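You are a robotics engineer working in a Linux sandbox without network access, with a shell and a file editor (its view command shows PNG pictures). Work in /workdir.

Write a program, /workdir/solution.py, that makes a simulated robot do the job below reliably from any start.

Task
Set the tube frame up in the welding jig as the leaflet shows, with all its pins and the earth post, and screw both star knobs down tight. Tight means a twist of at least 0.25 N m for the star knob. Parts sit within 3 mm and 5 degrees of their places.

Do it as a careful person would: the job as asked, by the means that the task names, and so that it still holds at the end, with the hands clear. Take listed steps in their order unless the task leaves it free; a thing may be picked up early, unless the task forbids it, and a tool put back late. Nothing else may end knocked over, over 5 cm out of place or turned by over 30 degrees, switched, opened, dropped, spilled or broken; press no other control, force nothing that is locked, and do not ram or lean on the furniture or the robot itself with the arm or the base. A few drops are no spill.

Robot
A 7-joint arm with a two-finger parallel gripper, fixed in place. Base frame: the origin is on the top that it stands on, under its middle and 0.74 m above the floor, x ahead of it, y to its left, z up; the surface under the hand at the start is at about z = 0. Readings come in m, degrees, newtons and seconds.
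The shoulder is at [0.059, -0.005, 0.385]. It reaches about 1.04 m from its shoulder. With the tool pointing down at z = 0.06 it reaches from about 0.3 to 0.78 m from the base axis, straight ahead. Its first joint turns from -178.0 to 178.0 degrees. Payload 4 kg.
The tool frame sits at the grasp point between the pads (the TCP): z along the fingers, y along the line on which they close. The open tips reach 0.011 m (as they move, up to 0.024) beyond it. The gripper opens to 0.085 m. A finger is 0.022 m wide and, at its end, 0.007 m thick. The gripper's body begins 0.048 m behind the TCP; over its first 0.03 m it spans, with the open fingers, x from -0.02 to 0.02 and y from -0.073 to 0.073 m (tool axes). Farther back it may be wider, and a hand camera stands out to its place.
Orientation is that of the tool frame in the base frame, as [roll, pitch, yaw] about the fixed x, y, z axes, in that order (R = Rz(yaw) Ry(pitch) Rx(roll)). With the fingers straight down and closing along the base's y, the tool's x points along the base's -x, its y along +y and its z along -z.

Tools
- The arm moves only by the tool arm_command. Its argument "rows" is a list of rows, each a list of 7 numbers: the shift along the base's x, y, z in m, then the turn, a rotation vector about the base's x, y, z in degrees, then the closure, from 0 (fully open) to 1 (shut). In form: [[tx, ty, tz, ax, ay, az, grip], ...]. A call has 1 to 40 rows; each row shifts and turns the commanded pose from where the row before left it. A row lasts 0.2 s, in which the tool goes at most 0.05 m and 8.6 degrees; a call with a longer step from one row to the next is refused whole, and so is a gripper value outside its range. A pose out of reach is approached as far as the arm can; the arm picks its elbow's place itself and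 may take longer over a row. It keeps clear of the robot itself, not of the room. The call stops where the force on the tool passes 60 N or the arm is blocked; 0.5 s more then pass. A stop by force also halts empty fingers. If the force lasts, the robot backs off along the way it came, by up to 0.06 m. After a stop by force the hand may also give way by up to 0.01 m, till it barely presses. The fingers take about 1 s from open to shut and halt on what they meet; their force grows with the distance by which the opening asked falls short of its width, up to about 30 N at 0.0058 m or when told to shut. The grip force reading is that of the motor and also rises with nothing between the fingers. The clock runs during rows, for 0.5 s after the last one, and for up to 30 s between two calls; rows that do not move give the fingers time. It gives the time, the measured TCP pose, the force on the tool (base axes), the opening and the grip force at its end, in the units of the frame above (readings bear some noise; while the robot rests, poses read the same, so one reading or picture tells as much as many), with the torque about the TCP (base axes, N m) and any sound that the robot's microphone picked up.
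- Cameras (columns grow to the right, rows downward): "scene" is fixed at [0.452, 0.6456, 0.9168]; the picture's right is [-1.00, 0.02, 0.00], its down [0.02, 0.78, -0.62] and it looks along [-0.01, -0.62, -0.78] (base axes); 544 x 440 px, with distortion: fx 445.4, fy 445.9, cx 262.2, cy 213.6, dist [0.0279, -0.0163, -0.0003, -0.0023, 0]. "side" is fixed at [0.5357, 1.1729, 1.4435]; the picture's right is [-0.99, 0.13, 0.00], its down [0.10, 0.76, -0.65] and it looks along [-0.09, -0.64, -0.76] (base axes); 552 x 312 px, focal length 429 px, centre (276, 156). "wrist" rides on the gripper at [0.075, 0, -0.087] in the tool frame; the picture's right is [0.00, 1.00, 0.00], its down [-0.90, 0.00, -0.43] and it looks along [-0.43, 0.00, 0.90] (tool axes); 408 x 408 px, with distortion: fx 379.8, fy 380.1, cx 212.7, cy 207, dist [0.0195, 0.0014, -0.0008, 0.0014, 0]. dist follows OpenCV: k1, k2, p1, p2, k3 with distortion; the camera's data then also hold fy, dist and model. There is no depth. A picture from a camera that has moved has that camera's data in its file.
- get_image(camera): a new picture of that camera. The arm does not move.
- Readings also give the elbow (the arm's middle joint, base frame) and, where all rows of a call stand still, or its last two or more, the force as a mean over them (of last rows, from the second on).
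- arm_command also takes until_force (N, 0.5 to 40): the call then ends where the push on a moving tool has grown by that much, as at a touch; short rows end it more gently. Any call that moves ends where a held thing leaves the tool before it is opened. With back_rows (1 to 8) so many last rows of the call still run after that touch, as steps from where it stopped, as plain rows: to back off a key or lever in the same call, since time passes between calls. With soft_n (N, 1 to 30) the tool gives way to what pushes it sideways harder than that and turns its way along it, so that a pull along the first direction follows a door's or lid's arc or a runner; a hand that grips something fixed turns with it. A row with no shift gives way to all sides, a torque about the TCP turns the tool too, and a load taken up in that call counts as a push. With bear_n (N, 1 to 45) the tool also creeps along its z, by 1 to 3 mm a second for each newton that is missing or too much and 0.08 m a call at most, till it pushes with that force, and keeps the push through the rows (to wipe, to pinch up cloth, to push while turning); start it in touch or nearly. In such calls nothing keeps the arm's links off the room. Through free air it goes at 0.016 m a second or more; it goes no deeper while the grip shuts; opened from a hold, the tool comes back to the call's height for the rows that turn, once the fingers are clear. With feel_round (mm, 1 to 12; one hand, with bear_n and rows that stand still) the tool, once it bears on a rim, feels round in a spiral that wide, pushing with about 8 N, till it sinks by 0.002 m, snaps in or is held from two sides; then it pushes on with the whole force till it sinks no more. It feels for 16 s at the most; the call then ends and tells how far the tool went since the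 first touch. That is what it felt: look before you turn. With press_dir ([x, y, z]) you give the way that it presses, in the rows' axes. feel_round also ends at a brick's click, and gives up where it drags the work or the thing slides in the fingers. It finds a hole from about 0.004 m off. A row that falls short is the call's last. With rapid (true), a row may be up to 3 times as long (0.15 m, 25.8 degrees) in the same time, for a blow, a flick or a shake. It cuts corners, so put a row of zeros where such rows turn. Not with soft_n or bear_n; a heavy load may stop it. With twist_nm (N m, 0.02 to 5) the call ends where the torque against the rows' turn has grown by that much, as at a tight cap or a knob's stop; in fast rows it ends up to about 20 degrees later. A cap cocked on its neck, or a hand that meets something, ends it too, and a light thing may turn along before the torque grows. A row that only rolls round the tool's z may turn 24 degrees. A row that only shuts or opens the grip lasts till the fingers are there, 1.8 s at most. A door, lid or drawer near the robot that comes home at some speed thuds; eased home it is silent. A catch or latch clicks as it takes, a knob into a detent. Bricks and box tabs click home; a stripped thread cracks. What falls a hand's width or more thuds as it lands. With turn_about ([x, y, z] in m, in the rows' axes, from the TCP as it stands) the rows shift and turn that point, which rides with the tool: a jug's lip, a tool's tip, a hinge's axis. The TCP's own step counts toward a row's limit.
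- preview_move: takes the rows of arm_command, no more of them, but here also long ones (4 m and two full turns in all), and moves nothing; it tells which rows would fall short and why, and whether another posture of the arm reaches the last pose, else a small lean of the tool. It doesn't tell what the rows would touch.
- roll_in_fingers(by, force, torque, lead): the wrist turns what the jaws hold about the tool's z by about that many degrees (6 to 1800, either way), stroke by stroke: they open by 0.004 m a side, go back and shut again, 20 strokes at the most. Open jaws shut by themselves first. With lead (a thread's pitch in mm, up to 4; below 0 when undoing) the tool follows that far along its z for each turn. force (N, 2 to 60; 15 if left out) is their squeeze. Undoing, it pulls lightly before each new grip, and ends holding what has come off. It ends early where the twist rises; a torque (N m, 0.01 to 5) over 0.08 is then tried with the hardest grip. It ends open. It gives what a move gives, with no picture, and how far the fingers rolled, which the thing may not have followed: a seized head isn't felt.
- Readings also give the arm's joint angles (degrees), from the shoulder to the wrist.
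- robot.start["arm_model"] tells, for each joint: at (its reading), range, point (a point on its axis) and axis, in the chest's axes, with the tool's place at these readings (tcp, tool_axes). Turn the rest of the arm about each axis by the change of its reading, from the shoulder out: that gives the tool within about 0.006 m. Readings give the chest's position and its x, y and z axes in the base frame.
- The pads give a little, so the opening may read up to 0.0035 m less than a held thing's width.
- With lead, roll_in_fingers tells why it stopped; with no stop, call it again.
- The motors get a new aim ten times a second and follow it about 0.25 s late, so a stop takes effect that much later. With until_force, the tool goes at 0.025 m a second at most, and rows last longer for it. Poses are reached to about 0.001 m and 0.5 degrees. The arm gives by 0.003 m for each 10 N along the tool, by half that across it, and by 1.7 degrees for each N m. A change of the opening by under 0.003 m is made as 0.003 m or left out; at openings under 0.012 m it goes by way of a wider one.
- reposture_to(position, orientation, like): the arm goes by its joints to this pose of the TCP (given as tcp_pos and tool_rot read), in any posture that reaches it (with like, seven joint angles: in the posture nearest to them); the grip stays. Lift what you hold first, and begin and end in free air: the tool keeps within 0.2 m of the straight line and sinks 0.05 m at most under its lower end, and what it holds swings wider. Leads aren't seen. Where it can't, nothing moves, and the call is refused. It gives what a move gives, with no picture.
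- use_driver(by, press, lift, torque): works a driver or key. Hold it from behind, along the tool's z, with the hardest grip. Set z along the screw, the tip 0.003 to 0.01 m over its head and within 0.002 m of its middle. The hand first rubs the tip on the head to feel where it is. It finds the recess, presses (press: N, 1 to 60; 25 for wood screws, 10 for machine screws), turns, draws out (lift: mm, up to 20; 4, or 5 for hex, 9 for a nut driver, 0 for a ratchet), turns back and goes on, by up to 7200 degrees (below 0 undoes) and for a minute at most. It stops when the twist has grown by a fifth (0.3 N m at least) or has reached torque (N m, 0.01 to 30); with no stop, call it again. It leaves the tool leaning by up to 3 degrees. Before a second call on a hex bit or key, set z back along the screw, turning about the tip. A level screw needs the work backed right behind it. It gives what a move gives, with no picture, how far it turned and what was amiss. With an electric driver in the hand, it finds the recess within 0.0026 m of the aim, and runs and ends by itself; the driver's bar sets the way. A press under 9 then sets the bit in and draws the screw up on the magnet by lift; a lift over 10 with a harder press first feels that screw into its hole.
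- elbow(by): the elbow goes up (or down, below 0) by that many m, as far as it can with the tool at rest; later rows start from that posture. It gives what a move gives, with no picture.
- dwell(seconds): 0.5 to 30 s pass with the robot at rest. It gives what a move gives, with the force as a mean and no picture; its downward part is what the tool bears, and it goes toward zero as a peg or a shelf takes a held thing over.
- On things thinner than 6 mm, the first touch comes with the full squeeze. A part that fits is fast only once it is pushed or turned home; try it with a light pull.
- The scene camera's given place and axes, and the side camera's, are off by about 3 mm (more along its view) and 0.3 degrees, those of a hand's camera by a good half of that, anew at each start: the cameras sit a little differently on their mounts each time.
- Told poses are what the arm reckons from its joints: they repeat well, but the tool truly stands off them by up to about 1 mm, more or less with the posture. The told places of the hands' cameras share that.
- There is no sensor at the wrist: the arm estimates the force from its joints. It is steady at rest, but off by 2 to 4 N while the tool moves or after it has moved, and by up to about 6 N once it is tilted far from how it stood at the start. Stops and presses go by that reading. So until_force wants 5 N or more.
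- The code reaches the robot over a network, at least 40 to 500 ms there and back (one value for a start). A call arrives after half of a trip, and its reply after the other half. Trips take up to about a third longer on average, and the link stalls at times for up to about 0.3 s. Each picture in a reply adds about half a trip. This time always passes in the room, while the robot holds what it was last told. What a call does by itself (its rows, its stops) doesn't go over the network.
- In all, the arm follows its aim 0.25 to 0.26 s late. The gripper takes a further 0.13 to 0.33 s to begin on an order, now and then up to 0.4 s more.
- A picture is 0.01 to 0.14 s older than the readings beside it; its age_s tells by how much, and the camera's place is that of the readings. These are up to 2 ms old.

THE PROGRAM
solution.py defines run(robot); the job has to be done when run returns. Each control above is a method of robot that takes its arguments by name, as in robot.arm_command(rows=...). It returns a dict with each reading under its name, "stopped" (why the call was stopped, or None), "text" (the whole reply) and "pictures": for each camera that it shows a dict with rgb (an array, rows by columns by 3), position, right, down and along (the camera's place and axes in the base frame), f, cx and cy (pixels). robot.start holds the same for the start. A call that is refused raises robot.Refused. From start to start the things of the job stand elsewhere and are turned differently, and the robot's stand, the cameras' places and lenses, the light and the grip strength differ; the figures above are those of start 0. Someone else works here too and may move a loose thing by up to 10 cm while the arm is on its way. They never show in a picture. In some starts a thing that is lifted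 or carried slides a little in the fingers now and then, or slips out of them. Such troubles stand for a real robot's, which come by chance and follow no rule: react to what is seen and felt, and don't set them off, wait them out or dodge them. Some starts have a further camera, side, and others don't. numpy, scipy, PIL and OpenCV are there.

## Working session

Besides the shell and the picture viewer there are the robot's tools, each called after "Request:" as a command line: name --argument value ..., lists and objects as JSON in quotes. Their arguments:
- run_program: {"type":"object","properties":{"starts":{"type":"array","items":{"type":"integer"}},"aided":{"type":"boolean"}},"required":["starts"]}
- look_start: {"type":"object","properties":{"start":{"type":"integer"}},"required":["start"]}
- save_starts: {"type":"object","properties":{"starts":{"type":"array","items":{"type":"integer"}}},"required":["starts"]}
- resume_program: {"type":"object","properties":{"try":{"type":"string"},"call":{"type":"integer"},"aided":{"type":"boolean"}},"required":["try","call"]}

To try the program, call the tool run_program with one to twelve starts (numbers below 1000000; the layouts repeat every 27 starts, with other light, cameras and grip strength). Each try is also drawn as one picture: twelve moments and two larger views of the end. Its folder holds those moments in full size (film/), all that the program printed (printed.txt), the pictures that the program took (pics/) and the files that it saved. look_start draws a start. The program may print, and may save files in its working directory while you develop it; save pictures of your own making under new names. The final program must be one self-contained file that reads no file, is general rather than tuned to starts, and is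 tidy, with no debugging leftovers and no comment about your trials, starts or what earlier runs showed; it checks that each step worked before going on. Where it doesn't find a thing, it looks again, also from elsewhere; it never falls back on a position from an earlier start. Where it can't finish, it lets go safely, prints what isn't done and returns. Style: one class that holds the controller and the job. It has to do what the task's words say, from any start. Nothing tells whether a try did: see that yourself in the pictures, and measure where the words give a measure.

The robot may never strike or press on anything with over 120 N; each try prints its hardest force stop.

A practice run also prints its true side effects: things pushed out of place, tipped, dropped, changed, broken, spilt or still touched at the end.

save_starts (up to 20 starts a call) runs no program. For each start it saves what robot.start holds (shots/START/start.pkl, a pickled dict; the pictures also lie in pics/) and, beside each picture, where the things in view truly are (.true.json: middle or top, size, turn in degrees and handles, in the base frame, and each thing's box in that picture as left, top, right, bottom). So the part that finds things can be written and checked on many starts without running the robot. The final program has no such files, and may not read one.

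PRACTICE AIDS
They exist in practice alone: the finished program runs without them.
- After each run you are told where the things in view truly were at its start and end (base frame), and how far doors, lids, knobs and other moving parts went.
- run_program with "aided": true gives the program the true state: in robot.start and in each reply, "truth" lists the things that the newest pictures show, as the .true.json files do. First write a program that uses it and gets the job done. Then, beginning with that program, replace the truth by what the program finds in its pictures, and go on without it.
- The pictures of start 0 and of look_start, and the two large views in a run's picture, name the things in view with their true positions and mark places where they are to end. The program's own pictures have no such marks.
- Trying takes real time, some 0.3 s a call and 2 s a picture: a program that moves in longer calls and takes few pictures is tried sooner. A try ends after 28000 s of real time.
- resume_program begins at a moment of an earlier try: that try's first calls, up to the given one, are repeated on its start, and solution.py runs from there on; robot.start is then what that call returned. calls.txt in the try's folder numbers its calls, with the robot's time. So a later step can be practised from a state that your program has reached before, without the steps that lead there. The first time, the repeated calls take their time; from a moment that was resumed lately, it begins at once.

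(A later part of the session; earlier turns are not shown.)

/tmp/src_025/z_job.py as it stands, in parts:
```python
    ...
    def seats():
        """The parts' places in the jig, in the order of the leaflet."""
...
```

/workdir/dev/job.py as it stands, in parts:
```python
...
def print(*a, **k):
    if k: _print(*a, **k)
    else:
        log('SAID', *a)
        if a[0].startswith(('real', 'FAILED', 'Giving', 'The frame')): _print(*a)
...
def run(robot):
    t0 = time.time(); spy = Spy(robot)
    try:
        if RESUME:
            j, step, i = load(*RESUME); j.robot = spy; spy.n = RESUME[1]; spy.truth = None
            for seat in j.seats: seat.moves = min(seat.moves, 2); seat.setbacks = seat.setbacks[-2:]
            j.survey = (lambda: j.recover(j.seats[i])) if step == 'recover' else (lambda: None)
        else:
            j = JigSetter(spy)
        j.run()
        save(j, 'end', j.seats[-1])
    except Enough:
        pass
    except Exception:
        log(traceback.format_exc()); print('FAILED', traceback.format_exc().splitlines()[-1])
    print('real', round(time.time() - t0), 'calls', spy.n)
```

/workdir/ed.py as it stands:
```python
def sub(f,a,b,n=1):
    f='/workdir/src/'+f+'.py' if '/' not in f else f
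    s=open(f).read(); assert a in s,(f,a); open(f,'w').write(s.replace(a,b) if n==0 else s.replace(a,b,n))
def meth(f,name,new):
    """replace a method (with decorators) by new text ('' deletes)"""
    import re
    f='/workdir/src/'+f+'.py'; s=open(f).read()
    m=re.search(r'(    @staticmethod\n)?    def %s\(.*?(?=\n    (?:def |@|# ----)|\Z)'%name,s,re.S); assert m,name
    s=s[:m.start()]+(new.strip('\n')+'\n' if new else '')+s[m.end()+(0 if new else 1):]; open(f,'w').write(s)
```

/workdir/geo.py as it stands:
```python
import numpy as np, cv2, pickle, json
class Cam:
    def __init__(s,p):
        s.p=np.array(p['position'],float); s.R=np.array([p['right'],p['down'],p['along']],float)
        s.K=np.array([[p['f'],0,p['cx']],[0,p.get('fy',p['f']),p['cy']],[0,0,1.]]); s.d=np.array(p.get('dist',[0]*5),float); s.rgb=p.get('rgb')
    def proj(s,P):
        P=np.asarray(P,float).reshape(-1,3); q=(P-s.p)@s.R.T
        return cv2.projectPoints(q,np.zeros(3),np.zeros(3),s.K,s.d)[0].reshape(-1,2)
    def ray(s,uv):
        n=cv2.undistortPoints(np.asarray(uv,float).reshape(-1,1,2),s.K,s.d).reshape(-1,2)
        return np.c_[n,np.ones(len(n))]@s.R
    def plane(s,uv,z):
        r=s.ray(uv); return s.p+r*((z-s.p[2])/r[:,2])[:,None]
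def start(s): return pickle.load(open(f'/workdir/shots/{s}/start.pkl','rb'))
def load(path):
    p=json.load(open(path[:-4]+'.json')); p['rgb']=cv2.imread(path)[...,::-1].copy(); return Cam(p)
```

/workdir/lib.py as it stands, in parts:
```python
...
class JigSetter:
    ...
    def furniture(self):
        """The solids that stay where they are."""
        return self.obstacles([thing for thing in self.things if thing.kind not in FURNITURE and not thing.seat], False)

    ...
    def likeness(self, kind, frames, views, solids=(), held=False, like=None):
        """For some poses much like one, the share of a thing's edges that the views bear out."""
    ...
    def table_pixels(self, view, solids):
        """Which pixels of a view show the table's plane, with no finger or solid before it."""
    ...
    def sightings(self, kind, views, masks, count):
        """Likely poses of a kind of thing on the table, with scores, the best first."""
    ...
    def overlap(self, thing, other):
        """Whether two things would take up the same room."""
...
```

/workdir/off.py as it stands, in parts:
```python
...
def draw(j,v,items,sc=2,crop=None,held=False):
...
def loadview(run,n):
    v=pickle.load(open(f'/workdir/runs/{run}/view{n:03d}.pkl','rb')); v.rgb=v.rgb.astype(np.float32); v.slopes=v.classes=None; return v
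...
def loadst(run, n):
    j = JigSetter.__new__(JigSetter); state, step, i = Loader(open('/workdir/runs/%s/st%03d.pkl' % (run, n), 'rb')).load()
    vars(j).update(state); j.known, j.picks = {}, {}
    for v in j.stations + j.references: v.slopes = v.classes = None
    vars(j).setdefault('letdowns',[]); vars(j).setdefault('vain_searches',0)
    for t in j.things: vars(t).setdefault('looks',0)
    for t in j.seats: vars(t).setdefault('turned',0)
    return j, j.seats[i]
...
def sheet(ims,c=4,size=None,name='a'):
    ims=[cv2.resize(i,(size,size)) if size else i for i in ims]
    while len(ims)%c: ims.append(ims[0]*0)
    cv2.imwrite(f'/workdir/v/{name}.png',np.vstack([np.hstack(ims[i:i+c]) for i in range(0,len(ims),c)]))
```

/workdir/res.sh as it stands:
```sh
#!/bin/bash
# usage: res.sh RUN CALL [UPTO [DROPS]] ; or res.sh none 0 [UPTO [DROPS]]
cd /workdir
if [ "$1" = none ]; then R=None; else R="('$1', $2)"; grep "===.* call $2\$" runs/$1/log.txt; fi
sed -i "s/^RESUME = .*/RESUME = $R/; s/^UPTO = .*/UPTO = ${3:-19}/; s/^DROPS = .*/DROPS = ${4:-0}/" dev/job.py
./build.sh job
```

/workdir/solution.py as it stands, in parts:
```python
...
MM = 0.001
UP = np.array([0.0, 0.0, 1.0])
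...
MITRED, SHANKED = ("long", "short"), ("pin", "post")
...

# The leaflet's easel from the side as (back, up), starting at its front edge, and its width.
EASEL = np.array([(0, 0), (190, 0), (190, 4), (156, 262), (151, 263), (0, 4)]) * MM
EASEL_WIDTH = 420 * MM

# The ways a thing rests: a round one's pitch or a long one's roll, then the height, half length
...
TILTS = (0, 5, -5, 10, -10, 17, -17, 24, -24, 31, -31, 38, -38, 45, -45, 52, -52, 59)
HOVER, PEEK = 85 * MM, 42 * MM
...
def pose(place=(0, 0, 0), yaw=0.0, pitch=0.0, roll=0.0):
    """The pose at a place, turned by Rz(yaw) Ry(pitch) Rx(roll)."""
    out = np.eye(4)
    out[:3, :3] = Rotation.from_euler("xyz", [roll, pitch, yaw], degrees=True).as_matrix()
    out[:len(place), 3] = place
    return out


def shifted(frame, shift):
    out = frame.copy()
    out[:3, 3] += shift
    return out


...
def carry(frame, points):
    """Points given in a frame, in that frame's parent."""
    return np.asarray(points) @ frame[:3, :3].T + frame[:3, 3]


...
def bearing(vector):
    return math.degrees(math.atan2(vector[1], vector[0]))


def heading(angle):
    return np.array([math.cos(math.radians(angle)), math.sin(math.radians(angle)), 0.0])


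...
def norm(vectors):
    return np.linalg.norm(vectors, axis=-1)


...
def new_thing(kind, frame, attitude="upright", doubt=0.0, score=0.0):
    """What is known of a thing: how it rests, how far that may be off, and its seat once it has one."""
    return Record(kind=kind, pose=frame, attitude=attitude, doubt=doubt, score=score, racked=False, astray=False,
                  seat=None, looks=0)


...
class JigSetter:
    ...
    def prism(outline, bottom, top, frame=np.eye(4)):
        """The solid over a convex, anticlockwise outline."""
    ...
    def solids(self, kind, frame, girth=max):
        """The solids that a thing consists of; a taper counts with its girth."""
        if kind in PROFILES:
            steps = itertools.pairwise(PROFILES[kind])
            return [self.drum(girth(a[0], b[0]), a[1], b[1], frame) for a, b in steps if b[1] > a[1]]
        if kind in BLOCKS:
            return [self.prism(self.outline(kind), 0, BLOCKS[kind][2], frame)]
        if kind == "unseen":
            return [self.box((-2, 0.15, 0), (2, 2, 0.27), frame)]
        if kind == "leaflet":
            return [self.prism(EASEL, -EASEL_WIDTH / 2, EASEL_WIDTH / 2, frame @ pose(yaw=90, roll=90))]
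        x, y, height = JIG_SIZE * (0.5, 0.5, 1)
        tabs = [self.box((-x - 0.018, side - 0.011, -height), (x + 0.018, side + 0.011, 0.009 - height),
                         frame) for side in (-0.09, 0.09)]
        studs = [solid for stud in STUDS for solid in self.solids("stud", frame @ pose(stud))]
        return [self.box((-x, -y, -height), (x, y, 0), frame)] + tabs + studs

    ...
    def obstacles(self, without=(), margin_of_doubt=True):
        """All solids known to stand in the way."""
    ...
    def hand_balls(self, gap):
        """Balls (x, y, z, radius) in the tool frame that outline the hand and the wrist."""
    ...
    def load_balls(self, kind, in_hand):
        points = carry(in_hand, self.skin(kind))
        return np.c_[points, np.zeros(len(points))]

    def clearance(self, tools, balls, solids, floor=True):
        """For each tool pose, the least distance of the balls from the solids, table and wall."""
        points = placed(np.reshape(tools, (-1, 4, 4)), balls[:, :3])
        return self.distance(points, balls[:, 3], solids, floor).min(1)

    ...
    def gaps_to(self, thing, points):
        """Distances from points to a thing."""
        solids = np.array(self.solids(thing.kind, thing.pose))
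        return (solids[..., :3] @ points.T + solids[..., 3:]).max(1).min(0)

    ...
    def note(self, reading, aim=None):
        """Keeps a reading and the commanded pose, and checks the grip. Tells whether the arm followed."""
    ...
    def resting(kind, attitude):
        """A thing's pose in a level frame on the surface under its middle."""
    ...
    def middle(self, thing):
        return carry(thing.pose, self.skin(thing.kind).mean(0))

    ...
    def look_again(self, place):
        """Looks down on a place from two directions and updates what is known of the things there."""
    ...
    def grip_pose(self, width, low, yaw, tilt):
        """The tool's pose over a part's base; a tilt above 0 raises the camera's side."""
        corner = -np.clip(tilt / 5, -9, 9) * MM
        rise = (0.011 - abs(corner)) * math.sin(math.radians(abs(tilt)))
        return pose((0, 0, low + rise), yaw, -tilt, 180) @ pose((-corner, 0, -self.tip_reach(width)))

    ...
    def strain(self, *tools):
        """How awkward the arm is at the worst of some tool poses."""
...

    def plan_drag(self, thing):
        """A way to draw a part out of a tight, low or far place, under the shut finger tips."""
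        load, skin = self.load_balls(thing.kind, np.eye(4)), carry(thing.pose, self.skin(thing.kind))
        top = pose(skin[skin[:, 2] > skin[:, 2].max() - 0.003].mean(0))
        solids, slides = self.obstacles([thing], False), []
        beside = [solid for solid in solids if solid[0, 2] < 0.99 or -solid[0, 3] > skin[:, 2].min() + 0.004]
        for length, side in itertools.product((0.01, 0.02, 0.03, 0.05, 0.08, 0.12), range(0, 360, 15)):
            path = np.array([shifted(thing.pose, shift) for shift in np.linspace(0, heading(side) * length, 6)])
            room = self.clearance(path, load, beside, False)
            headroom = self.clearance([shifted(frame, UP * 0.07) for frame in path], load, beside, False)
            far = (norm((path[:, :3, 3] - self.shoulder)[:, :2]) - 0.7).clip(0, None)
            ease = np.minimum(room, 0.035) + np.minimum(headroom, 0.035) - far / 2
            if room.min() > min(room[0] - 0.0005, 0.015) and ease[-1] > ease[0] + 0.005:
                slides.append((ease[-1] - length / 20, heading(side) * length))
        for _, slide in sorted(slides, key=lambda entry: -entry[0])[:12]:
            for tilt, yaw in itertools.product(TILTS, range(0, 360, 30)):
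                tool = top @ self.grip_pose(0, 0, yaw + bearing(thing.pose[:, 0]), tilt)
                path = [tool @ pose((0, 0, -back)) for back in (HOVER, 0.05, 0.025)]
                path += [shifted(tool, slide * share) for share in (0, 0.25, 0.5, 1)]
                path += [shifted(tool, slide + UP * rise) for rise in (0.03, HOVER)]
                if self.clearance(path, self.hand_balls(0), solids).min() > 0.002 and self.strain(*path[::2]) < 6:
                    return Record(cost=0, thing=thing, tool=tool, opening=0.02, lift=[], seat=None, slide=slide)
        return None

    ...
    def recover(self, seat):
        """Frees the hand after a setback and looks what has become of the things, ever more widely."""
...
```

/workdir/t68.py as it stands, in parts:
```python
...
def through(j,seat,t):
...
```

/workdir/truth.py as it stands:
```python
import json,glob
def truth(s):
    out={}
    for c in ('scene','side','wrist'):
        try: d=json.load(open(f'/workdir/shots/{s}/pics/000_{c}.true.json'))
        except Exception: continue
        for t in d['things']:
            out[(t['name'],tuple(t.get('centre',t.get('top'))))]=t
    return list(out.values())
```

```bash
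cd /workdir; export OMP_NUM_THREADS=1; cat ed.py; cat > e1.py <<'E'
from ed import *
sub('a_head','''# The leaflet's easel from the side as (back, up), starting at its front edge, and its width.
EASEL = np.array([(0, 0), (190, 0), (190, 4), (156, 262), (151, 263), (0, 4)]) * MM
EASEL_WIDTH = 420 * MM
''','''# The leaflet's easel from the side as (back, up), starting at its front edge: the whole, its board and its foot.
# Outside the struts its sides are open.
EASEL = np.array([(0, 0), (190, 0), (190, 4), (156, 262), (151, 263), (0, 4)]) * MM
EASEL_BOARD = np.array([(0, 0), (9, 0), (158, 256), (156, 262), (151, 263), (0, 4)]) * MM
EASEL_FOOT = np.array([(0, 0), (192, 0), (192, 4), (0, 4)]) * MM
EASEL_WIDTH, STRUT_SPAN = 420 * MM, 270 * MM
''')
sub('b_body','''            return [self.prism(EASEL, -EASEL_WIDTH / 2, EASEL_WIDTH / 2, frame @ pose(yaw=90, roll=90))]
''','''            pieces = (EASEL, STRUT_SPAN), (EASEL_BOARD, EASEL_WIDTH), (EASEL_FOOT, EASEL_WIDTH)
            return [self.prism(side, -width / 2, width / 2, frame @ pose(yaw=90, roll=90)) for side, width in pieces]
''')
meth('g_plan','plan_drag','''    def slides(self, thing, solids):
        """Shifts along the table that give a part more room or bring it nearer, the best first.

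        A part that can roll follows the fingers best along its axis.
        """
        load, skin = self.load_balls(thing.kind, np.eye(4)), carry(thing.pose, self.skin(thing.kind))
        beside = [solid for solid in solids if solid[0, 2] < 0.99 or -solid[0, 3] > skin[:, 2].min() + 0.004]
        rolls, found = thing.kind in SHANKED and thing.attitude == "lying", []
        for length, side in itertools.product((0.01, 0.02, 0.03, 0.05, 0.08, 0.12), range(0, 360, 15)):
            path = np.array([shifted(thing.pose, shift) for shift in np.linspace(0, heading(side) * length, 6)])
            room = self.clearance(path, load, beside, False)
            headroom = self.clearance([shifted(frame, UP * 0.07) for frame in path], load, beside, False)
            far = (norm((path[:, :3, 3] - self.shoulder)[:, :2]) - 0.7).clip(0, None)
            ease = np.minimum(room, 0.035) + np.minimum(headroom, 0.035) - far / 2
            crosswise = rolls * norm(np.cross(heading(side), thing.pose[:3, 2])) ** 2
            if room.min() > min(room[0] - 0.0005, 0.015) and ease[-1] > ease[0] + 0.005:
                found.append(((ease[-1] - ease[0]) * (1 - crosswise / 2) - length / 20, heading(side) * length))
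        return [slide for _, slide in sorted(found, key=lambda entry: -entry[0])]

    def plan_drag(self, thing):
        """A way to draw a part out of a tight, low or far place, under the shut finger tips."""
        def passable(path):
            return self.clearance(path, hand, solids).min() > 0.002 and self.strain(*path[::2]) < 6

        hand, solids = self.hand_balls(0), self.obstacles([thing], False)
        skin = carry(thing.pose, self.skin(thing.kind))
        top = pose(skin[skin[:, 2] > skin[:, 2].max() - 0.003].mean(0), bearing(thing.pose[:, 0]))
        tools = [top @ self.grip_pose(0, 0, yaw, tilt) for tilt, yaw in itertools.product(TILTS, range(0, 360, 15))]
        tools = [tool for tool in tools if passable([tool @ pose((0, 0, -back)) for back in (0, 0.025, HOVER, 0.05)])]
        for slide, tool in itertools.product(self.slides(thing, solids)[:30], tools):
            shifts = [slide * share for share in (0.5, 0.25, 1)] + [slide + UP * rise for rise in (0.03, HOVER)]
            if passable([shifted(tool, shift) for shift in shifts]):
                return Record(cost=0, thing=thing, tool=tool, opening=0.02, lift=[], seat=None, slide=slide)
        return None
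''')
E
python e1.py; cat build.sh; ./build.sh job >/dev/null; cp final_1215.py solution.py; cat > t70.py <<'E'
from t68 import *
j,seat=loadst('036_start58',349)
j.things=[t for t in j.things if not (t.kind=='pin' and not t.seat)]
for yaw in (-25,0,30,60,90,120,155,200):
    j.things=[t for t in j.things if not (t.kind=='pin' and not t.seat)]
    t=new_thing('pin',pose((0.642,0.344,j.level),yaw)@j.resting('pin','lying'),'lying',0.001); j.things.append(t)
    lf=[t for t in j.things if t.kind=='leaflet'][0]
    for _ in range(40):
        if j.gaps_to(lf,carry(t.pose,j.skin('pin'))).min()>0.0003: break
        t.pose=shifted(t.pose,(0,0.0005,0))
    for _ in range(40):
        if j.gaps_to(lf,carry(t.pose,j.skin('pin'))).min()<0.001: break
        t.pose=shifted(t.pose,(0,-0.0005,0))
    t0=time.time(); p=j.plan_drag(t); t1=time.time()
    print(yaw,j.middle(t),p and (p.slide,p.tool[:3,2]),'%.1f'%(t1-t0),through(j,seat,t),'%.1f'%(time.time()-t1))
for part in (0,1):
  for run,n,kind,att,P,r in pickle.load(open(f'v/sweep1_{part}.pkl','rb')):
    if r!=['ok']:
        j,seat=loadst(run,n); j.things=[t for t in j.things if not (t.kind==kind and not t.seat)]
        t=new_thing(kind,P,att,0.0015); j.things.append(t); t0=time.time()
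        print(run,kind,P[:2,3],r,through(j,seat,t),'%.1f'%(time.time()-t0))
E
python t70.py
```

```text
def sub(f,a,b,n=1):
    f='/workdir/src/'+f+'.py' if '/' not in f else f
    s=open(f).read(); assert a in s,(f,a); open(f,'w').write(s.replace(a,b) if n==0 else s.replace(a,b,n))
def meth(f,name,new):
    """replace a method (with decorators) by new text ('' deletes)"""
    import re
    f='/workdir/src/'+f+'.py'; s=open(f).read()
    m=re.search(r'(    @staticmethod\n)?    def %s\(.*?(?=\n    (?:def |@|# ----)|\Z)'%name,s,re.S); assert m,name
    s=s[:m.start()]+(new.strip('\n')+'\n' if new else '')+s[m.end()+(0 if new else 1):]; open(f,'w').write(s)
#!/bin/bash
cd /workdir; cat src/[a-z]_*.py > lib.py
if [ -n "$1" ]; then cat lib.py dev/$1.py > solution.py; else cat lib.py > solution.py; fi
python3 -m py_compile solution.py
-25 [0.6408 0.3406 0.012 ] (array([-0.1039,  0.06  ,  0.    ]), array([ 0.3531, -0.5043, -0.788 ])) 0.7 ['drag120', 'ok'] 5.9
0 [0.6407 0.3345 0.012 ] (array([-0.1039,  0.06  ,  0.    ]), array([ 0.3078, -0.5332, -0.788 ])) 0.7 ['drag120', 'ok'] 5.8
30 [0.6408 0.3373 0.012 ] (array([0.025 , 0.0433, 0.    ]), array([ 0.5   , -0.5   , -0.7071])) 0.7 ['ok'] 4.9
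60 [0.6413 0.3428 0.012 ] (array([0.0129, 0.0483, 0.    ]), array([ 0.4353, -0.4353, -0.788 ])) 0.7 ['drag50', 'ok'] 7.9
90 [0.642  0.3447 0.012 ] (array([0.  , 0.05, 0.  ]), array([ 0.3642, -0.3642, -0.8572])) 0.7 ['drag50', 'ok'] 8.0
120 [0.6427 0.3423 0.012 ] (array([-0.025 ,  0.0433,  0.    ]), array([ 0.2034, -0.3522, -0.9135])) 0.7 ['ok'] 2.4
155 [0.6432 0.3344 0.012 ] (array([-0.0566,  0.0566,  0.    ]), array([ 0.3531, -0.5043, -0.788 ])) 0.7 ['drag80', 'ok'] 2.8
200 [0.6433 0.3405 0.012 ] (array([-0.1039,  0.06  ,  0.    ]), array([ 0.3531, -0.5043, -0.788 ])) 0.7 ['drag120', 'ok'] 2.8
035_start45 bar [ 0.8148 -0.0188] ['drag80', 'ok'] ['drag120', 'ok'] 2.7
035_start45 pin [ 0.7852 -0.2153] ['drag80', 'ok'] ['drag80', 'ok'] 3.8
035_start47 bar [0.3671 0.7085] ['drag80', 'ok'] ['drag80', 'ok'] 2.8
035_start47 bar [0.3783 0.7733] ['drag120', 'ok'] ['drag120', 'ok'] 2.4
035_start47 bar [0.4085 0.7948] ['drag120', 'ok'] ['drag120', 'ok'] 2.4
035_start51 bar [0.4823 0.2347] ['drag30', 'ok'] ['drag30', 'ok'] 3.8
035_start53 pin [0.6507 0.5381] ['drag80', 'ok'] ['drag80', 'ok'] 6.3
035_start55 post [0.3885 0.5943] ['drag50', 'ok'] ['drag80', 'ok'] 4.4
035_start55 bar [0.6101 0.4405] ['drag20', 'ok'] ['ok'] 0.2
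035_start48 pin [0.8499 0.2969] ['drag120', 'ok'] ['drag120', 'ok'] 6.0
035_start50 pin [ 0.8135 -0.1457] ['drag80', 'ok'] ['drag120', 'ok'] 5.6
035_start50 pin [0.8272 0.1482] ['clear', 'ok'] ['clear', 'ok'] 3.1
035_start52 pin [0.4259 0.3183] ['clear', 'ok'] ['clear', 'ok'] 11.7
035_start54 pin [ 0.6386 -0.0379] ['clear', 'drag30', 'ok'] ['ok'] 5.7
035_start54 pin [ 0.7495 -0.1921] ['FAIL'] ['drag120', 'ok'] 8.2
035_start54 pin [ 0.794  -0.1817] ['FAIL'] ['ok'] 7.8
```

```bash
cd /workdir; export OMP_NUM_THREADS=1; cat > e1.py <<'E'
from ed import *
meth('g_plan','slides','''    def slides(self, thing, solids, rolls):
        """Shifts along the table that give a part more room or bring it nearer, the best first."""
        load, bottom = self.load_balls(thing.kind, np.eye(4)), carry(thing.pose, self.skin(thing.kind))[:, 2].min()
        beside, found = [solid for solid in solids if solid[0, 2] < 0.99 or -solid[0, 3] > bottom + 0.004], []
        for length, side in itertools.product((0.01, 0.02, 0.03, 0.05, 0.08, 0.12), range(0, 360, 15)):
            path = np.array([shifted(thing.pose, shift) for shift in np.linspace(0, heading(side) * length, 6)])
            room = self.clearance(path, load, beside, False)
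            headroom = self.clearance([shifted(frame, UP * 0.07) for frame in path], load, beside, False)
            far = (norm((path[:, :3, 3] - self.shoulder)[:, :2]) - 0.7).clip(0, None)
            ease = np.minimum(room, 0.035) + np.minimum(headroom, 0.035) - far / 2
            crosswise = rolls * norm(np.cross(heading(side), thing.pose[:3, 2])) ** 2
            if room.min() > min(room[0] - 0.0005, 0.015) and ease[-1] > ease[0] + 0.005:
                found.append(((ease[-1] - ease[0]) * (1 - crosswise / 2) - length / 20, heading(side) * length))
        return [slide for _, slide in sorted(found, key=lambda entry: -entry[0])]
''')
meth('g_plan','plan_drag','''    def plan_drag(self, thing):
        """A way to draw a part out of a tight, low or far place, under the shut finger tips.

        A part that can roll follows them best along its axis, and they may slip down off it on the way.
        """
        def passable(path):
            return self.clearance(path, hand, solids).min() > 0.002 and self.strain(*path) < 6

        hand, solids = self.hand_balls(0), self.obstacles([thing], False)
        skin, rolls = carry(thing.pose, self.skin(thing.kind)), thing.kind in SHANKED and thing.attitude == "lying"
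        top = pose(skin[skin[:, 2] > skin[:, 2].max() - 0.003].mean(0), bearing(thing.pose[:, 0]))
        tools = [top @ self.grip_pose(0, 0, yaw, tilt) for tilt, yaw in itertools.product(TILTS, range(0, 360, 15))]
        tools = [tool for tool in tools if passable([tool @ pose((0, 0, -back)) for back in (0, 0.025, 0.05, HOVER)])]
        slip = UP * rolls * (skin[:, 2].min() + 0.003 - top[2, 3])
        for slide, tool in itertools.product(self.slides(thing, solids, rolls)[:30], tools):
            shifts = [slide / 4, slide / 2 + slip, slide + slip, *(slide + UP * rise for rise in (0, 0.03, HOVER))]
            if passable([shifted(tool, shift) for shift in shifts]):
                return Record(cost=0, thing=thing, tool=tool, opening=0.02, lift=[], seat=None, slide=slide)
        return None
''')
E
python e1.py; bash res.sh none 0 9 0; python t70.py
```

```text
-25 [0.6408 0.3406 0.012 ] (array([-0.1039,  0.06  ,  0.    ]), array([ 0.3531, -0.5043, -0.788 ])) 0.7 ['drag120', 'ok'] 5.7
0 [0.6407 0.3345 0.012 ] (array([-0.1039,  0.06  ,  0.    ]), array([ 0.3078, -0.5332, -0.788 ])) 0.7 ['drag120', 'ok'] 5.4
30 [0.6408 0.3373 0.012 ] (array([0.025 , 0.0433, 0.    ]), array([ 0.5   , -0.5   , -0.7071])) 0.7 ['ok'] 4.6
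60 [0.6413 0.3428 0.012 ] (array([0.0129, 0.0483, 0.    ]), array([ 0.4353, -0.4353, -0.788 ])) 0.7 ['drag50', 'ok'] 8.1
90 [0.642  0.3447 0.012 ] (array([0.  , 0.05, 0.  ]), array([ 0.3642, -0.3642, -0.8572])) 0.7 ['drag50', 'ok'] 8.3
120 [0.6427 0.3423 0.012 ] (array([-0.025 ,  0.0433,  0.    ]), array([ 0.2034, -0.3522, -0.9135])) 0.8 ['ok'] 2.5
155 [0.6432 0.3344 0.012 ] (array([-0.0566,  0.0566,  0.    ]), array([ 0.3531, -0.5043, -0.788 ])) 0.7 ['drag80', 'ok'] 2.9
200 [0.6433 0.3405 0.012 ] (array([-0.1039,  0.06  ,  0.    ]), array([ 0.3531, -0.5043, -0.788 ])) 0.8 ['drag120', 'ok'] 2.9
035_start45 bar [ 0.8148 -0.0188] ['drag80', 'ok'] ['drag120', 'ok'] 3.2
035_start45 pin [ 0.7852 -0.2153] ['drag80', 'ok'] ['drag80', 'ok'] 4.1
035_start47 bar [0.3671 0.7085] ['drag80', 'ok'] ['drag80', 'ok'] 3.1
035_start47 bar [0.3783 0.7733] ['drag120', 'ok'] ['drag120', 'ok'] 2.9
035_start47 bar [0.4085 0.7948] ['drag120', 'ok'] ['drag120', 'ok'] 2.7
035_start51 bar [0.4823 0.2347] ['drag30', 'ok'] ['drag30', 'ok'] 4.4
035_start53 pin [0.6507 0.5381] ['drag80', 'ok'] ['drag80', 'ok'] 7.0
035_start55 post [0.3885 0.5943] ['drag50', 'ok'] ['drag80', 'ok'] 5.2
035_start55 bar [0.6101 0.4405] ['drag20', 'ok'] ['ok'] 0.2
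035_start48 pin [0.8499 0.2969] ['drag120', 'ok'] ['drag120', 'ok'] 6.4
035_start50 pin [ 0.8135 -0.1457] ['drag80', 'ok'] ['drag120', 'ok'] 6.4
035_start50 pin [0.8272 0.1482] ['clear', 'ok'] ['clear', 'ok'] 3.4
035_start52 pin [0.4259 0.3183] ['clear', 'ok'] ['clear', 'ok'] 12.5
035_start54 pin [ 0.6386 -0.0379] ['clear', 'drag30', 'ok'] ['ok'] 6.3
035_start54 pin [ 0.7495 -0.1921] ['FAIL'] ['drag120', 'ok'] 8.2
035_start54 pin [ 0.794  -0.1817] ['FAIL'] ['ok'] 8.6
```

Request:
run_program --starts '[220]' --aided true

```text
start 220: the program ran to its end; ended at 593 s after 258 calls; force stops 0; side effects: none; picture: runs/044_start220/film.png
truly, at the start (base frame, m): short mitred tube middle [0.337, -0.266, 0.013], turned -5.0 degrees; long mitred tube middle [0.464, -0.155, 0.013], turned 1.0 degrees; cross tube middle [0.46, -0.305, 0.013], turned -90.0 degrees; clamp bar middle [0.403, 0.321, 0.006], turned 6.0 degrees; short mitred tube middle [0.225, -0.391, 0.013], turned 115.0 degrees; long mitred tube middle [0.376, -0.205, 0.013], turned 0.0 degrees; cross tube middle [0.604, -0.311, 0.013], turned -137.0 degrees; clamp bar middle [0.397, 0.403, 0.006], turned 6.0 degrees; stop pin middle [0.16, 0.554, 0.02], turned 130.0 degrees; stop pin middle [0.267, 0.59, 0.02], turned 70.0 degrees; stop pin middle [0.482, 0.625, 0.02], turned 80.0 degrees; stop pin middle [0.063, 0.26, 0.02], turned 158.0 degrees; stop pin middle [0.131, 0.49, 0.02], turned -158.0 degrees; stop pin middle [0.107, 0.395, 0.02], turned -90.0 degrees; stop pin middle [0.611, 0.408, 0.02], turned -123.0 degrees; stop pin middle [0.564, 0.389, 0.02], turned 155.0 degrees
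truly, at the end (base frame, m): short mitred tube middle [0.337, -0.266, 0.013], turned -5.0 degrees; long mitred tube middle [0.396, 0.1, 0.053], turned 90.0 degrees; cross tube middle [0.46, -0.305, 0.013], turned -90.0 degrees; clamp bar middle [0.403, 0.321, 0.006], turned 6.0 degrees; short mitred tube middle [0.225, -0.391, 0.013], turned 115.0 degrees; long mitred tube middle [0.376, -0.205, 0.013], turned 0.0 degrees; cross tube middle [0.604, -0.311, 0.013], turned -137.0 degrees; clamp bar middle [0.397, 0.403, 0.006], turned 6.0 degrees; stop pin middle [0.32, 0.0, 0.042], turned 70.0 degrees; stop pin middle [0.32, -0.05, 0.042], turned -20.0 degrees; stop pin middle [0.32, 0.2, 0.042], turned 65.0 degrees; stop pin middle [0.22, 0.0, 0.042], turned 113.0 degrees; stop pin middle [0.32, 0.25, 0.042], turned 148.0 degrees; stop pin middle [0.22, 0.2, 0.042], turned -166.0 degrees; stop pin middle [0.42, 0.2, 0.042], turned -124.0 degrees; stop pin middle [0.42, 0.0, 0.042], turned 95.0 degrees
CUT at seat 9
real 791 calls 257
```

```bash
cd /workdir; grep -n "SAID\|PLAN\|===\|RELOC" runs/044_start220/log.txt | cut -c1-200 | tail -40
```

```text
37:PLAN 7.4s ('pin', 'upright', array([ 62.7 , 259.33,   0.01]), 'seat', 'cost 2.2', 'tilt', -17, -17, 'open 42', 'hand', array([ 9.9 , -0.  , 45.66]), 1)
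42:RELOC 0.5s True pin upright [ 63.56 259.54   0.01] yaw -90.0 like 0.34
76:=== ADVANCE seat 1 pin [-100. -100.] call 53
77:PLAN 1.3s ('pin', 'upright', array([106.73, 394.89,   0.01]), 'seat', 'cost 1.3', 'tilt', 0, 0, 'open 42', 'hand', array([ 0.  , -0.  , 44.41]), 1)
82:RELOC 0.5s True pin upright [107.31 394.89   0.01] yaw -90.0 like 0.33
116:=== ADVANCE seat 2 pin [100. 100.] call 73
117:PLAN 1.4s ('pin', 'upright', array([564.13, 388.62,   0.01]), 'seat', 'cost 1.0', 'tilt', 0, 0, 'open 42', 'hand', array([ 0.  , -0.  , 44.41]), 1)
122:RELOC 0.5s True pin upright [563.85 388.78   0.01] yaw -90.0 like 0.38
156:=== ADVANCE seat 3 pin [-100.  100.] call 93
157:PLAN 1.3s ('pin', 'upright', array([611.4 , 407.72,   0.01]), 'seat', 'cost 1.0', 'tilt', 0, 0, 'open 42', 'hand', array([ 0.  , -0.  , 44.41]), 1)
163:RELOC 0.6s True pin upright [611.5  407.9    0.01] yaw -90.0 like 0.44
197:=== ADVANCE seat 4 pin [100.   0.] call 114
198:PLAN 1.3s ('pin', 'upright', array([131.33, 489.45,   0.01]), 'seat', 'cost 1.2', 'tilt', 0, 0, 'open 42', 'hand', array([ 0.  , -0.  , 44.41]), 1)
203:RELOC 0.6s True pin upright [131.3  489.61   0.01] yaw -90.0 like 0.37
210:SAID stop pin: the fingers did not get hold of it
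211:=== RECOVER seat 4 pin [100.   0.] call 120
233:=== ADVANCE seat 4 pin [100.   0.] call 134
234:PLAN 1.5s ('pin', 'upright', array([160.28, 553.67,   0.01]), 'seat', 'cost 1.1', 'tilt', 0, 0, 'open 42', 'hand', array([ 0.  , -0.  , 44.41]), 1)
239:RELOC 0.6s True pin upright [160.24 553.5    0.01] yaw -90.0 like 0.40
273:=== ADVANCE seat 5 pin [150.   0.] call 154
274:PLAN 1.5s ('pin', 'upright', array([266.76, 589.53,   0.01]), 'seat', 'cost 1.0', 'tilt', 0, 0, 'open 42', 'hand', array([ 0.  , -0.  , 44.41]), 1)
279:RELOC 0.6s True pin upright [266.94 589.32   0.01] yaw -90.0 like 0.40
314:=== ADVANCE seat 6 pin [-100.    0.] call 175
315:PLAN 1.0s ('pin', 'upright', array([481.53, 624.3 ,   0.01]), 'seat', 'cost 1.5', 'tilt', 10, 10, 'open 42', 'hand', array([-5.74, -0.  , 45.64]), 1)
320:RELOC 0.6s True pin upright [482.03 624.28   0.01] yaw -90.0 like 0.41
354:=== ADVANCE seat 7 pin [-150.    0.] call 195
355:PLAN 2.6s ('pin', 'lying', array([208.88, 433.44,  12.01]), 'spot', 'cost 5.4', 'tilt', -17, 73, 'open 42', 'hand', array([-27.09,  -0.  ,  25.59]), 1)
361:RELOC 0.6s False pin lying [205.66 428.47  12.01] yaw -7.9 like 0.43
362:=== ADVANCE seat 7 pin [-150.    0.] call 199
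363:PLAN 1.5s ('pin', 'lying', array([205.66, 428.47,  12.01]), 'spot', 'cost 5.3', 'tilt', -17, 73, 'open 42', 'hand', array([-27.09,  -0.  ,  25.59]), 1)
368:RELOC 0.6s True pin lying [205.46 428.02  12.01] yaw 134.4 like 0.43
393:=== ADVANCE seat 7 pin [-150.    0.] call 216
394:PLAN 1.2s ('pin', 'upright', array([130.21, 430.03,   0.01]), 'seat', 'cost 1.2', 'tilt', 0, 0, 'open 42', 'hand', array([ 0.  , -0.  , 44.41]), 1)
401:RELOC 0.5s True pin upright [130.41 430.11   0.01] yaw 155.8 like 0.36
434:=== ADVANCE seat 8 long [ 0. 75.] call 237
435:PLAN 0.5s ('long', 'upright', array([ 464.13, -155.06,    0.01]), 'seat', 'cost 0.5', 'tilt', 0, 0, 'open 43', 'hand', array([-40.  ,   0.  ,  31.34]), 1)
440:RELOC 0.1s True long upright [ 462.98 -155.08    0.01] yaw -178.3 like 0.60
474:=== ADVANCE seat 9 long [  0. -75.] call 257
475:SAID CUT
476:SAID real 791 calls 257
```

```bash
cd /workdir; sed -n 196,226p runs/043_start220/calls.txt | tr '\n' ';'; echo; bash res.sh 044_start220 195 9 0; python - <<'E'
s=open('/workdir/solution.py').read()
a="            j.survey = (lambda: j.recover(j.seats[i])) if step == 'recover' else (lambda: None)\n"
assert a in s
s=s.replace(a,"            j.note(robot.start); j.closure = 0.0; spy.n = 249; j.things = [t for t in j.things if t.kind != 'pin' or t.seat]; j.survey = lambda: j.look_again(np.array([0.611, 0.408, 0]))\n")
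open('/workdir/solution.py','w').write(s)
E
```

```text
196 462.8 s arm_command;197 470.6 s reposture_to;198 471.7 s reposture_to;199 471.8 s get_image;200 480.1 s arm_command;201 481.4 s arm_command;202 482.6 s arm_command;203 484.2 s arm_command;204 486.7 s reposture_to;205 486.8 s get_image;206 488.9 s reposture_to;207 489.0 s get_image;208 491.8 s arm_command;209 494.5 s reposture_to;210 497.0 s reposture_to;211 497.1 s get_image;212 502.9 s reposture_to;213 503.0 s get_image;214 511.8 s arm_command;215 512.6 s arm_command;216 515.3 s reposture_to;217 515.4 s get_image;218 517.8 s reposture_to;219 517.9 s get_image;220 529.3 s reposture_to;221 529.4 s get_image;222 532.2 s reposture_to;223 535.9 s reposture_to;224 536.0 s get_image;225 540.4 s reposture_to;226 540.5 s get_image;
=== ADVANCE seat 7 pin [-150.    0.] call 195
```

Request:
resume_program --try "043_start220" --call 249 --aided true

```text
start 220: the program ran to its end; ended at 3285 s after 648 calls; force stops 0; side effects: none; picture: runs/045_start220/film.png
truly, at the start (base frame, m): short mitred tube middle [0.337, -0.266, 0.013], turned -5.0 degrees; long mitred tube middle [0.464, -0.155, 0.013], turned 1.0 degrees; cross tube middle [0.46, -0.305, 0.013], turned -90.0 degrees; clamp bar middle [0.403, 0.321, 0.006], turned 6.0 degrees; short mitred tube middle [0.225, -0.391, 0.013], turned 115.0 degrees; long mitred tube middle [0.376, -0.205, 0.013], turned 0.0 degrees; cross tube middle [0.604, -0.311, 0.013], turned -137.0 degrees; clamp bar middle [0.397, 0.403, 0.006], turned 6.0 degrees; stop pin middle [0.16, 0.554, 0.02], turned 130.0 degrees; stop pin middle [0.267, 0.59, 0.02], turned 70.0 degrees; stop pin middle [0.482, 0.625, 0.02], turned 80.0 degrees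; stop pin middle [0.063, 0.26, 0.02], turned 158.0 degrees; stop pin middle [0.131, 0.49, 0.02], turned -158.0 degrees; stop pin middle [0.107, 0.395, 0.02], turned -90.0 degrees; stop pin middle [0.611, 0.408, 0.02], turned -123.0 degrees; stop pin middle [0.564, 0.389, 0.02], turned 155.0 degrees
truly, at the end (base frame, m): short mitred tube middle [0.337, -0.266, 0.013], turned -5.0 degrees; long mitred tube middle [0.464, -0.155, 0.013], turned 1.0 degrees; cross tube middle [0.46, -0.305, 0.013], turned -90.0 degrees; clamp bar middle [0.403, 0.321, 0.006], turned 6.0 degrees; short mitred tube middle [0.225, -0.391, 0.013], turned 115.0 degrees; long mitred tube middle [0.376, -0.205, 0.013], turned 0.0 degrees; cross tube middle [0.604, -0.311, 0.013], turned -137.0 degrees; clamp bar middle [0.397, 0.403, 0.006], turned 6.0 degrees; stop pin middle [0.32, 0.0, 0.042], turned 70.0 degrees; stop pin middle [0.32, -0.05, 0.042], turned -20.0 degrees; stop pin middle [0.32, 0.2, 0.042], turned 65.0 degrees; stop pin middle [0.22, 0.0, 0.042], turned 114.0 degrees; stop pin middle [0.42, 0.2, 0.042], turned 142.0 degrees; stop pin middle [0.22, 0.2, 0.042], turned -165.0 degrees; stop pin middle [0.42, 0.0, 0.042], turned -152.0 degrees; stop pin middle [0.611, 0.333, 0.012], turned -93.0 degrees
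Giving up: parts are lost: .
real 4091 calls 897
```

```bash
cd /workdir; cp final_1215.py solution.py; grep -n "SAID\|PLAN\|===\|RELOC\|STOCK\|REVIEW\|STRAY" runs/045_start220/log.txt | cut -c1-190 | head -70; head -40 runs/045_start220/log.txt | grep -v "^      e" | cut -c1-200
```

```text
6:STOCK ['post upright jig[-490.  244.  -10.] roll 0 pitch 0 s1.32 | true off None tilt None', 'knob upright jig[-108.  152.  -27.] roll 0 pitch -0 s1.21 | true off None tilt None', 'pin lyi
7:REVIEW 5.2s missing {}
8:=== ADVANCE seat 7 pin [-150.    0.] call 254
9:PLAN 1.8s ('drag', 'pin', array([-0.07,  0.04,  0.  ]))
16:RELOC 0.7s False pin lying [625.48 352.7   12.01] yaw -16.5 like 0.39
17:=== ADVANCE seat 7 pin [-150.    0.] call 259
18:PLAN 1.8s ('drag', 'pin', array([-0.07,  0.04,  0.  ]))
23:RELOC 0.6s True pin lying [625.22 353.07  12.01] yaw -12.2 like 0.38
41:STOCK ['pin lying jig[-241.  320.  -28.] roll -0 pitch 0 s1.08 | true off [-1. -5.  0.] tilt 90']
42:REVIEW 2.1s missing {}
43:=== ADVANCE seat 7 pin [-150.    0.] call 273
44:PLAN 2.5s ('drag', 'pin', array([-0.07,  0.04,  0.  ]))
49:RELOC 0.8s False pin lying [624.85 353.64  12.01] yaw -24.8 like 0.29
50:=== ADVANCE seat 7 pin [-150.    0.] call 276
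51:PLAN 2.4s ('drag', 'pin', array([-0.07,  0.04,  0.  ]))
56:RELOC 0.7s True pin lying [624.67 353.77  12.01] yaw -20.8 like 0.39
74:STOCK ['pin lying jig[-241.  317.  -28.] roll -0 pitch 0 s1.09 | true off [-1. -5.  0.] tilt 90']
75:REVIEW 2.2s missing {}
76:=== ADVANCE seat 7 pin [-150.    0.] call 290
77:PLAN 2.4s ('drag', 'pin', array([-0.07,  0.04,  0.  ]))
82:RELOC 0.8s False pin lying [621.58 353.57  12.01] yaw 42.4 like 0.44
83:=== ADVANCE seat 7 pin [-150.    0.] call 293
84:PLAN 2.2s ('drag', 'pin', array([-0.07,  0.04,  0.  ]))
89:RELOC 0.7s True pin lying [621.85 353.79  12.01] yaw 99.3 like 0.35
107:STOCK ['pin lying jig[-249.  317.  -28.] roll -0 pitch -0 s1.14 | true off [-0.  0.  0.] tilt 90']
108:REVIEW 2.0s missing {}
109:=== ADVANCE seat 7 pin [-150.    0.] call 307
110:PLAN 2.2s ('drag', 'pin', array([-0.07,  0.04,  0.  ]))
115:RELOC 0.7s True pin lying [622.11 352.32  12.01] yaw -19.2 like 0.30
133:STOCK ['post upright jig[-473.  251.   -9.] roll -0 pitch -0 s1.14 | true off None tilt None', 'pin lying jig[-236.  289.  -28.] roll 0 pitch 0 s1.06 | true off [-0. -2.  0.] tilt 90']
134:REVIEW 3.0s missing {}
135:=== ADVANCE seat 7 pin [-150.    0.] call 321
136:PLAN 2.4s ('drag', 'pin', array([-0.07,  0.04,  0.  ]))
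141:RELOC 0.7s True pin lying [590.09 339.31  12.01] yaw -4.4 like 0.30
158:STOCK ['knob upright jig[-108.  151.  -27.] roll -0 pitch 0 s1.18 | true off None tilt None', 'pin lying jig[-239.  291.  -28.] roll 0 pitch 0 s1.14 | true off [-0. -0.  0.] tilt 90']
159:REVIEW 6.0s missing {}
160:=== ADVANCE seat 7 pin [-150.    0.] call 334
161:PLAN 2.6s ('drag', 'pin', array([-0.07,  0.04,  0.  ]))
166:RELOC 1.0s True pin lying [592.16 337.09  12.01] yaw 5.5 like 0.36
183:STOCK ['post upright jig[-490.  244.   -9.] roll -0 pitch -0 s1.31 | true off None tilt None', 'knob upright jig[-108.  151.  -27.] roll -0 pitch 0 s1.21 | true off None tilt None', 'pin
184:REVIEW 6.3s missing {}
185:=== ADVANCE seat 7 pin [-150.    0.] call 347
186:PLAN 2.2s ('drag', 'pin', array([0.04, 0.02, 0.  ]))
191:RELOC 0.8s True pin lying [592.96 339.63  12.01] yaw 10.3 like 0.39
209:STOCK ['knob upright jig[-107.  151.  -27.] roll 0 pitch -0 s1.19 | true off None tilt None', 'pin lying jig[-234.  297.  -28.] roll 0 pitch -0 s1.03 | true off [-1. -2.  0.] tilt 90']
210:REVIEW 5.6s missing {}
211:=== ADVANCE seat 7 pin [-150.    0.] call 361
212:PLAN 2.2s ('drag', 'pin', array([-0.06,  0.06,  0.  ]))
217:RELOC 0.8s True pin lying [599.07 338.11  12.01] yaw 134.7 like 0.37
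235:STOCK ['pin lying jig[-238.  297.  -28.] roll -0 pitch -0 s1.12 | true off [-0.  0.  0.] tilt 90']
236:REVIEW 1.9s missing {}
237:=== ADVANCE seat 7 pin [-150.    0.] call 375
238:PLAN 2.6s ('drag', 'pin', array([-0.07,  0.04,  0.  ]))
243:RELOC 0.9s True pin lying [598.5  337.41  12.01] yaw 2.7 like 0.36
260:STOCK ['post upright jig[-489.  243.   -9.] roll -0 pitch -0 s1.29 | true off None tilt None', 'knob upright jig[-107.  151.  -27.] roll -0 pitch 0 s1.19 | true off None tilt None']
261:REVIEW 5.6s missing {'pin': 1}
262:=== RECOVER seat 7 pin [-150.    0.] call 388
271:STOCK ['post upright jig[-489.  243.  -10.] roll 0 pitch 0 s1.32 | true off None tilt None']
272:REVIEW 3.7s missing {'pin': 1}
283:STRAY 12.2s [398, 400]  pin lying jig[-52. 232.  46.] roll -10 pitch -4 s0.47 | true off [132. -48.  44.] tilt 0
288:STRAY 24.4s [398, 400] [402, 404] pin lying jig[-64. 231.  47.] roll 5 pitch -1 s0.33 | true off [131. -36.  45.] tilt 0
291:STRAY 11.0s [406]  pin inverted jig[-238.  224.   18.] roll -2 pitch 1 s0.61 | true off [-67.   4.  46.] tilt 90
297:STRAY 22.6s [406] [408, 411] pin inverted jig[-219.  223.  -22.] roll 5 pitch 4 s0.49 | true off [-67. -14.   6.] tilt 90
300:STRAY 4.8s [413]  pin inverted jig[-253.  370.  -19.] roll 1 pitch 0 s0.86 | true off [79. 19.  9.] tilt 90
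303:STRAY 10.1s [415]  pin inverted jig[-326.  133.    4.] roll -0 pitch 1 s0.46 | true off [-158.   93.   32.] tilt 90
308:STRAY 21.4s [415] [417, 419] pin upright jig[-322.  124.   -6.] roll 5 pitch -5 s0.41 | true off [-167.   89.   22.] tilt 90
311:STRAY 0.5s [421]  None
314:STRAY 10.7s [423]  pin inverted jig[ 58. 195.  -6.] roll 9 pitch -2 s0.52 | true off [95. 41. -8.] tilt 0
319:STRAY 23.1s [423] [425, 427] pin inverted jig[ 51. 205.   4.] roll 3 pitch -20 s0.44 | true off [105.  49.   2.] tilt 0
322:STRAY 9.5s [429]  pin lying jig[-106.  146.    6.] roll -0 pitch 0 s0.41 | true off [46.  6.  4.] tilt 0
 #250 t615 repostu {} -> [581.7 397.4 348.5] [-179.7  -25.6   20. ] F [-0.4  0.  -1.1] gap 85.2 Tz 0.12 q [ 46  34   9  76   5  46 -23]  
 #251 image
 #252 t618 repostu {} -> [589.9 357.1 258.9] [178.  -38.5  30.4] F [ 0.8 -0.6 -0.9] gap 85.2 Tz 0.16 q [ 43  34  10 104  10   4 -18]  
 #253 t621 repostu {} -> [508.9 322.5 232.2] [179.7 -50.6  40.2] F [-0.3 -2.3 -1.8] gap 85.2 Tz 0.12 q [ 39  34   9 132  16 -37 -11]  
 #254 image
STOCK ['post upright jig[-490.  244.  -10.] roll 0 pitch 0 s1.32 | true off None tilt None', 'knob upright jig[-108.  152.  -27.] roll 0 pitch -0 s1.21 | true off None tilt None', 'pin lying jig[-243.
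REVIEW 5.2s missing {}
=== ADVANCE seat 7 pin [-150.    0.] call 254
PLAN 1.8s ('drag', 'pin', array([-0.07,  0.04,  0.  ]))
 #255 t630 arm_com {'d': [0.0, 0.0, 0.0, 0.0, 0.0, 0.0, 0.77]} -> [509.  322.6 232.1] [179.7 -50.6  40.2] F [-0.3 -2.3 -1.8] gap 19.9 Tz 0.11   
 #256 t633 repostu {} -> [572.4 390.7 137.1] [157.4 -21.7  80.6] F [-1.2  1.2 -1.6] gap 19.9 Tz -0.09 q [41 48  3 99 30  3  8]  
 #257 t636 repostu {} -> [619.4 410.2 104.2] [159.4   9.4 102.3] F [-1.2  0.3 -1. ] gap 19.9 Tz 0.03 q [43 62 -2 66 30 43 39]  
 #258 t639 repostu {} -> [621.3 384.  122.5] [-179.9   31.   121.4] F [-1.2  1.8  0.2] gap 19.9 Tz -0.05 q [46 76 -5 32 34 83 66]  
 #259 image
RELOC 0.7s False pin lying [625.48 352.7   12.01] yaw -16.5 like 0.39
=== ADVANCE seat 7 pin [-150.    0.] call 259
PLAN 1.8s ('drag', 'pin', array([-0.07,  0.04,  0.  ]))
 #260 t642 arm_com {'d': [0.0, 0.0, 0.0, 0.0, 0.0, 0.0, 0.77]} -> [621.4 384.  122.2] [-179.9   31.   121.4] F [-0.6  2.2 -0.3] gap 19.9 Tz -0.12   
 #261 t644 repostu {} -> [625.  385.1 121.5] [-179.9   31.   118.7] F [0.  2.4 0. ] gap 19.9 Tz -0.12 q [47 79  0 26 29 87 67]  
 #262 image
RELOC 0.6s True pin lying [625.22 353.07  12.01] yaw -12.2 like 0.38
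 #263 t646 arm_com {'d': [0.0, 0.0, 0.0, 0.0, 0.0, 0.0, 1.0]} -> [625.2 385.  122.2] [-180.    31.   118.7] F [-0.1  2.3  0. ] gap 0.0 Tz -0.10   
 #264 t647 arm_com {'d': [13.2, -24.4, -47.1, 0.0, 0.0, 0.4, 1.0]} -> [638.3 360.3  75.8] [-180.    31.   118.7] F [-0.8  1.2 -0.7] gap 0.0 Tz 0.04   
 #265 t650 arm_com {'until_force': 8, 'd': [7.5, -13.6, -29.8, 0.0, 0.0, 0.0, 1.0]} -> [646.8 348.5  50. ] [179.7  31.  118.6] F [-1.   2.8  5.4] gap 0.0 Tz -0.05   
 #266 t655 arm_com {'bear_n': 12, 'press_dir': [-0.0, -0.0, -1.0], 'd': [-69.3, 40.0, 0.0, 0.0, 0.0, 0.0, 1.0]} -> [583.8 384.6  26.4] [179.1  31.7 118.1] F [ 6.7 -2.  13.1] gap 0.0 Tz -0.02   
 #267 t657 arm_com {'d': [0.0, 0.0, 85.0, 0.0, 0.0, 0.0, 1.0]} -> [576.2 386.7 102.6] [-179.8   31.   119.1] F [ 0.1  2.4 -0.4] gap 0.0 Tz -0.01   
 #268 t659 arm_com {'d': [0.0, 0.0, 0.0, 0.0, 0.0, 0.0, 0.0]} -> [576.1 386.7 102.1] [-179.8   31.1  119.1] F [ 0.1  2.5 -0.5] gap 85.2 Tz -0.01   
 #269 t661 repostu {} -> [522.5 347.9 230.4] [-179.7   31.1  119.4] F [ 0.2  2.  -1.3] gap 85.2 Tz -0.09 q [58 54 13 63 19 76 64]  
 #270 t664 repostu {} -> [641.  315.9 349.2] [-179.8  -25.5   80.2] F [-0.8  0.8 -2.6] gap 84.7 Tz 0.11 q [ 17  42  -2  60 -23  67  69]  
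 #271 image
 #272 t666 repostu {} -> [607.5 412.9 258.2] [-180.    -0.3  120.2] F [-0.2  0.6 -0.3] gap 84.7 Tz -0.05 q [37 62  2 31 -2 87 84]  
 #273 image
```

```bash
cd /workdir; export OMP_NUM_THREADS=1; cat > t71.py <<'E'
from off import *
run='045_start220'
j,seat=loadst(run,388)
N=[n for n in sorted(int(f[-7:-4]) for f in glob.glob(f'runs/{run}/view*.pkl')) if 380<n<398]
print(N); V=[loadview(run,n) for n in N]
ims=[]
for W in (V[:2],V[2:4]):
    masks=[j.table_pixels(v,j.furniture()) for v in W]
    S=j.sightings('pin',W,masks,4)
    for s in S[:4]: print(s.attitude,j.middle(s),'%.2f'%s.score,'%.2f'%j.likeness('pin',s.pose,W,j.furniture())[0],[o.kind for o in j.things if j.overlap(s,o)])
    print()
    for v,m in zip(W,masks):
        w=Record(**vars(v)); w.rgb=v.rgb*(0.6+0.4*m[...,None])
        ims.append(cv2.resize(draw(j,w,[('pin',s.pose) for s in S[:1]],4,((0.611,0.333,0.012),50)),(400,400)))
sheet(ims,4)
print([ (x['centre'],x.get('turn')) for x in V[0].truth if 'pin' in x['name']][-1:])
E
python t71.py
```

```text
[386, 388, 392, 394]
lying [0.4752 0.2019 0.012 ] 0.93 0.22 ['knob']
upright [0.4679 0.4583 0.0182] 0.88 0.35 ['rack']
lying [0.6093 0.3289 0.012 ] 0.88 0.27 []
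upright [0.4671 0.5058 0.0182] 0.87 0.37 ['rack']

lying [0.4767 0.2008 0.012 ] 0.95 0.28 ['knob']
upright [0.4845 0.2156 0.0182] 0.90 0.31 ['knob']
upright [0.4178 0.5082 0.0182] 0.87 0.35 ['rack']
inverted [0.4845 0.2078 0.0208] 0.82 0.29 ['knob']

[([0.611, 0.333, 0.012], None)]
```

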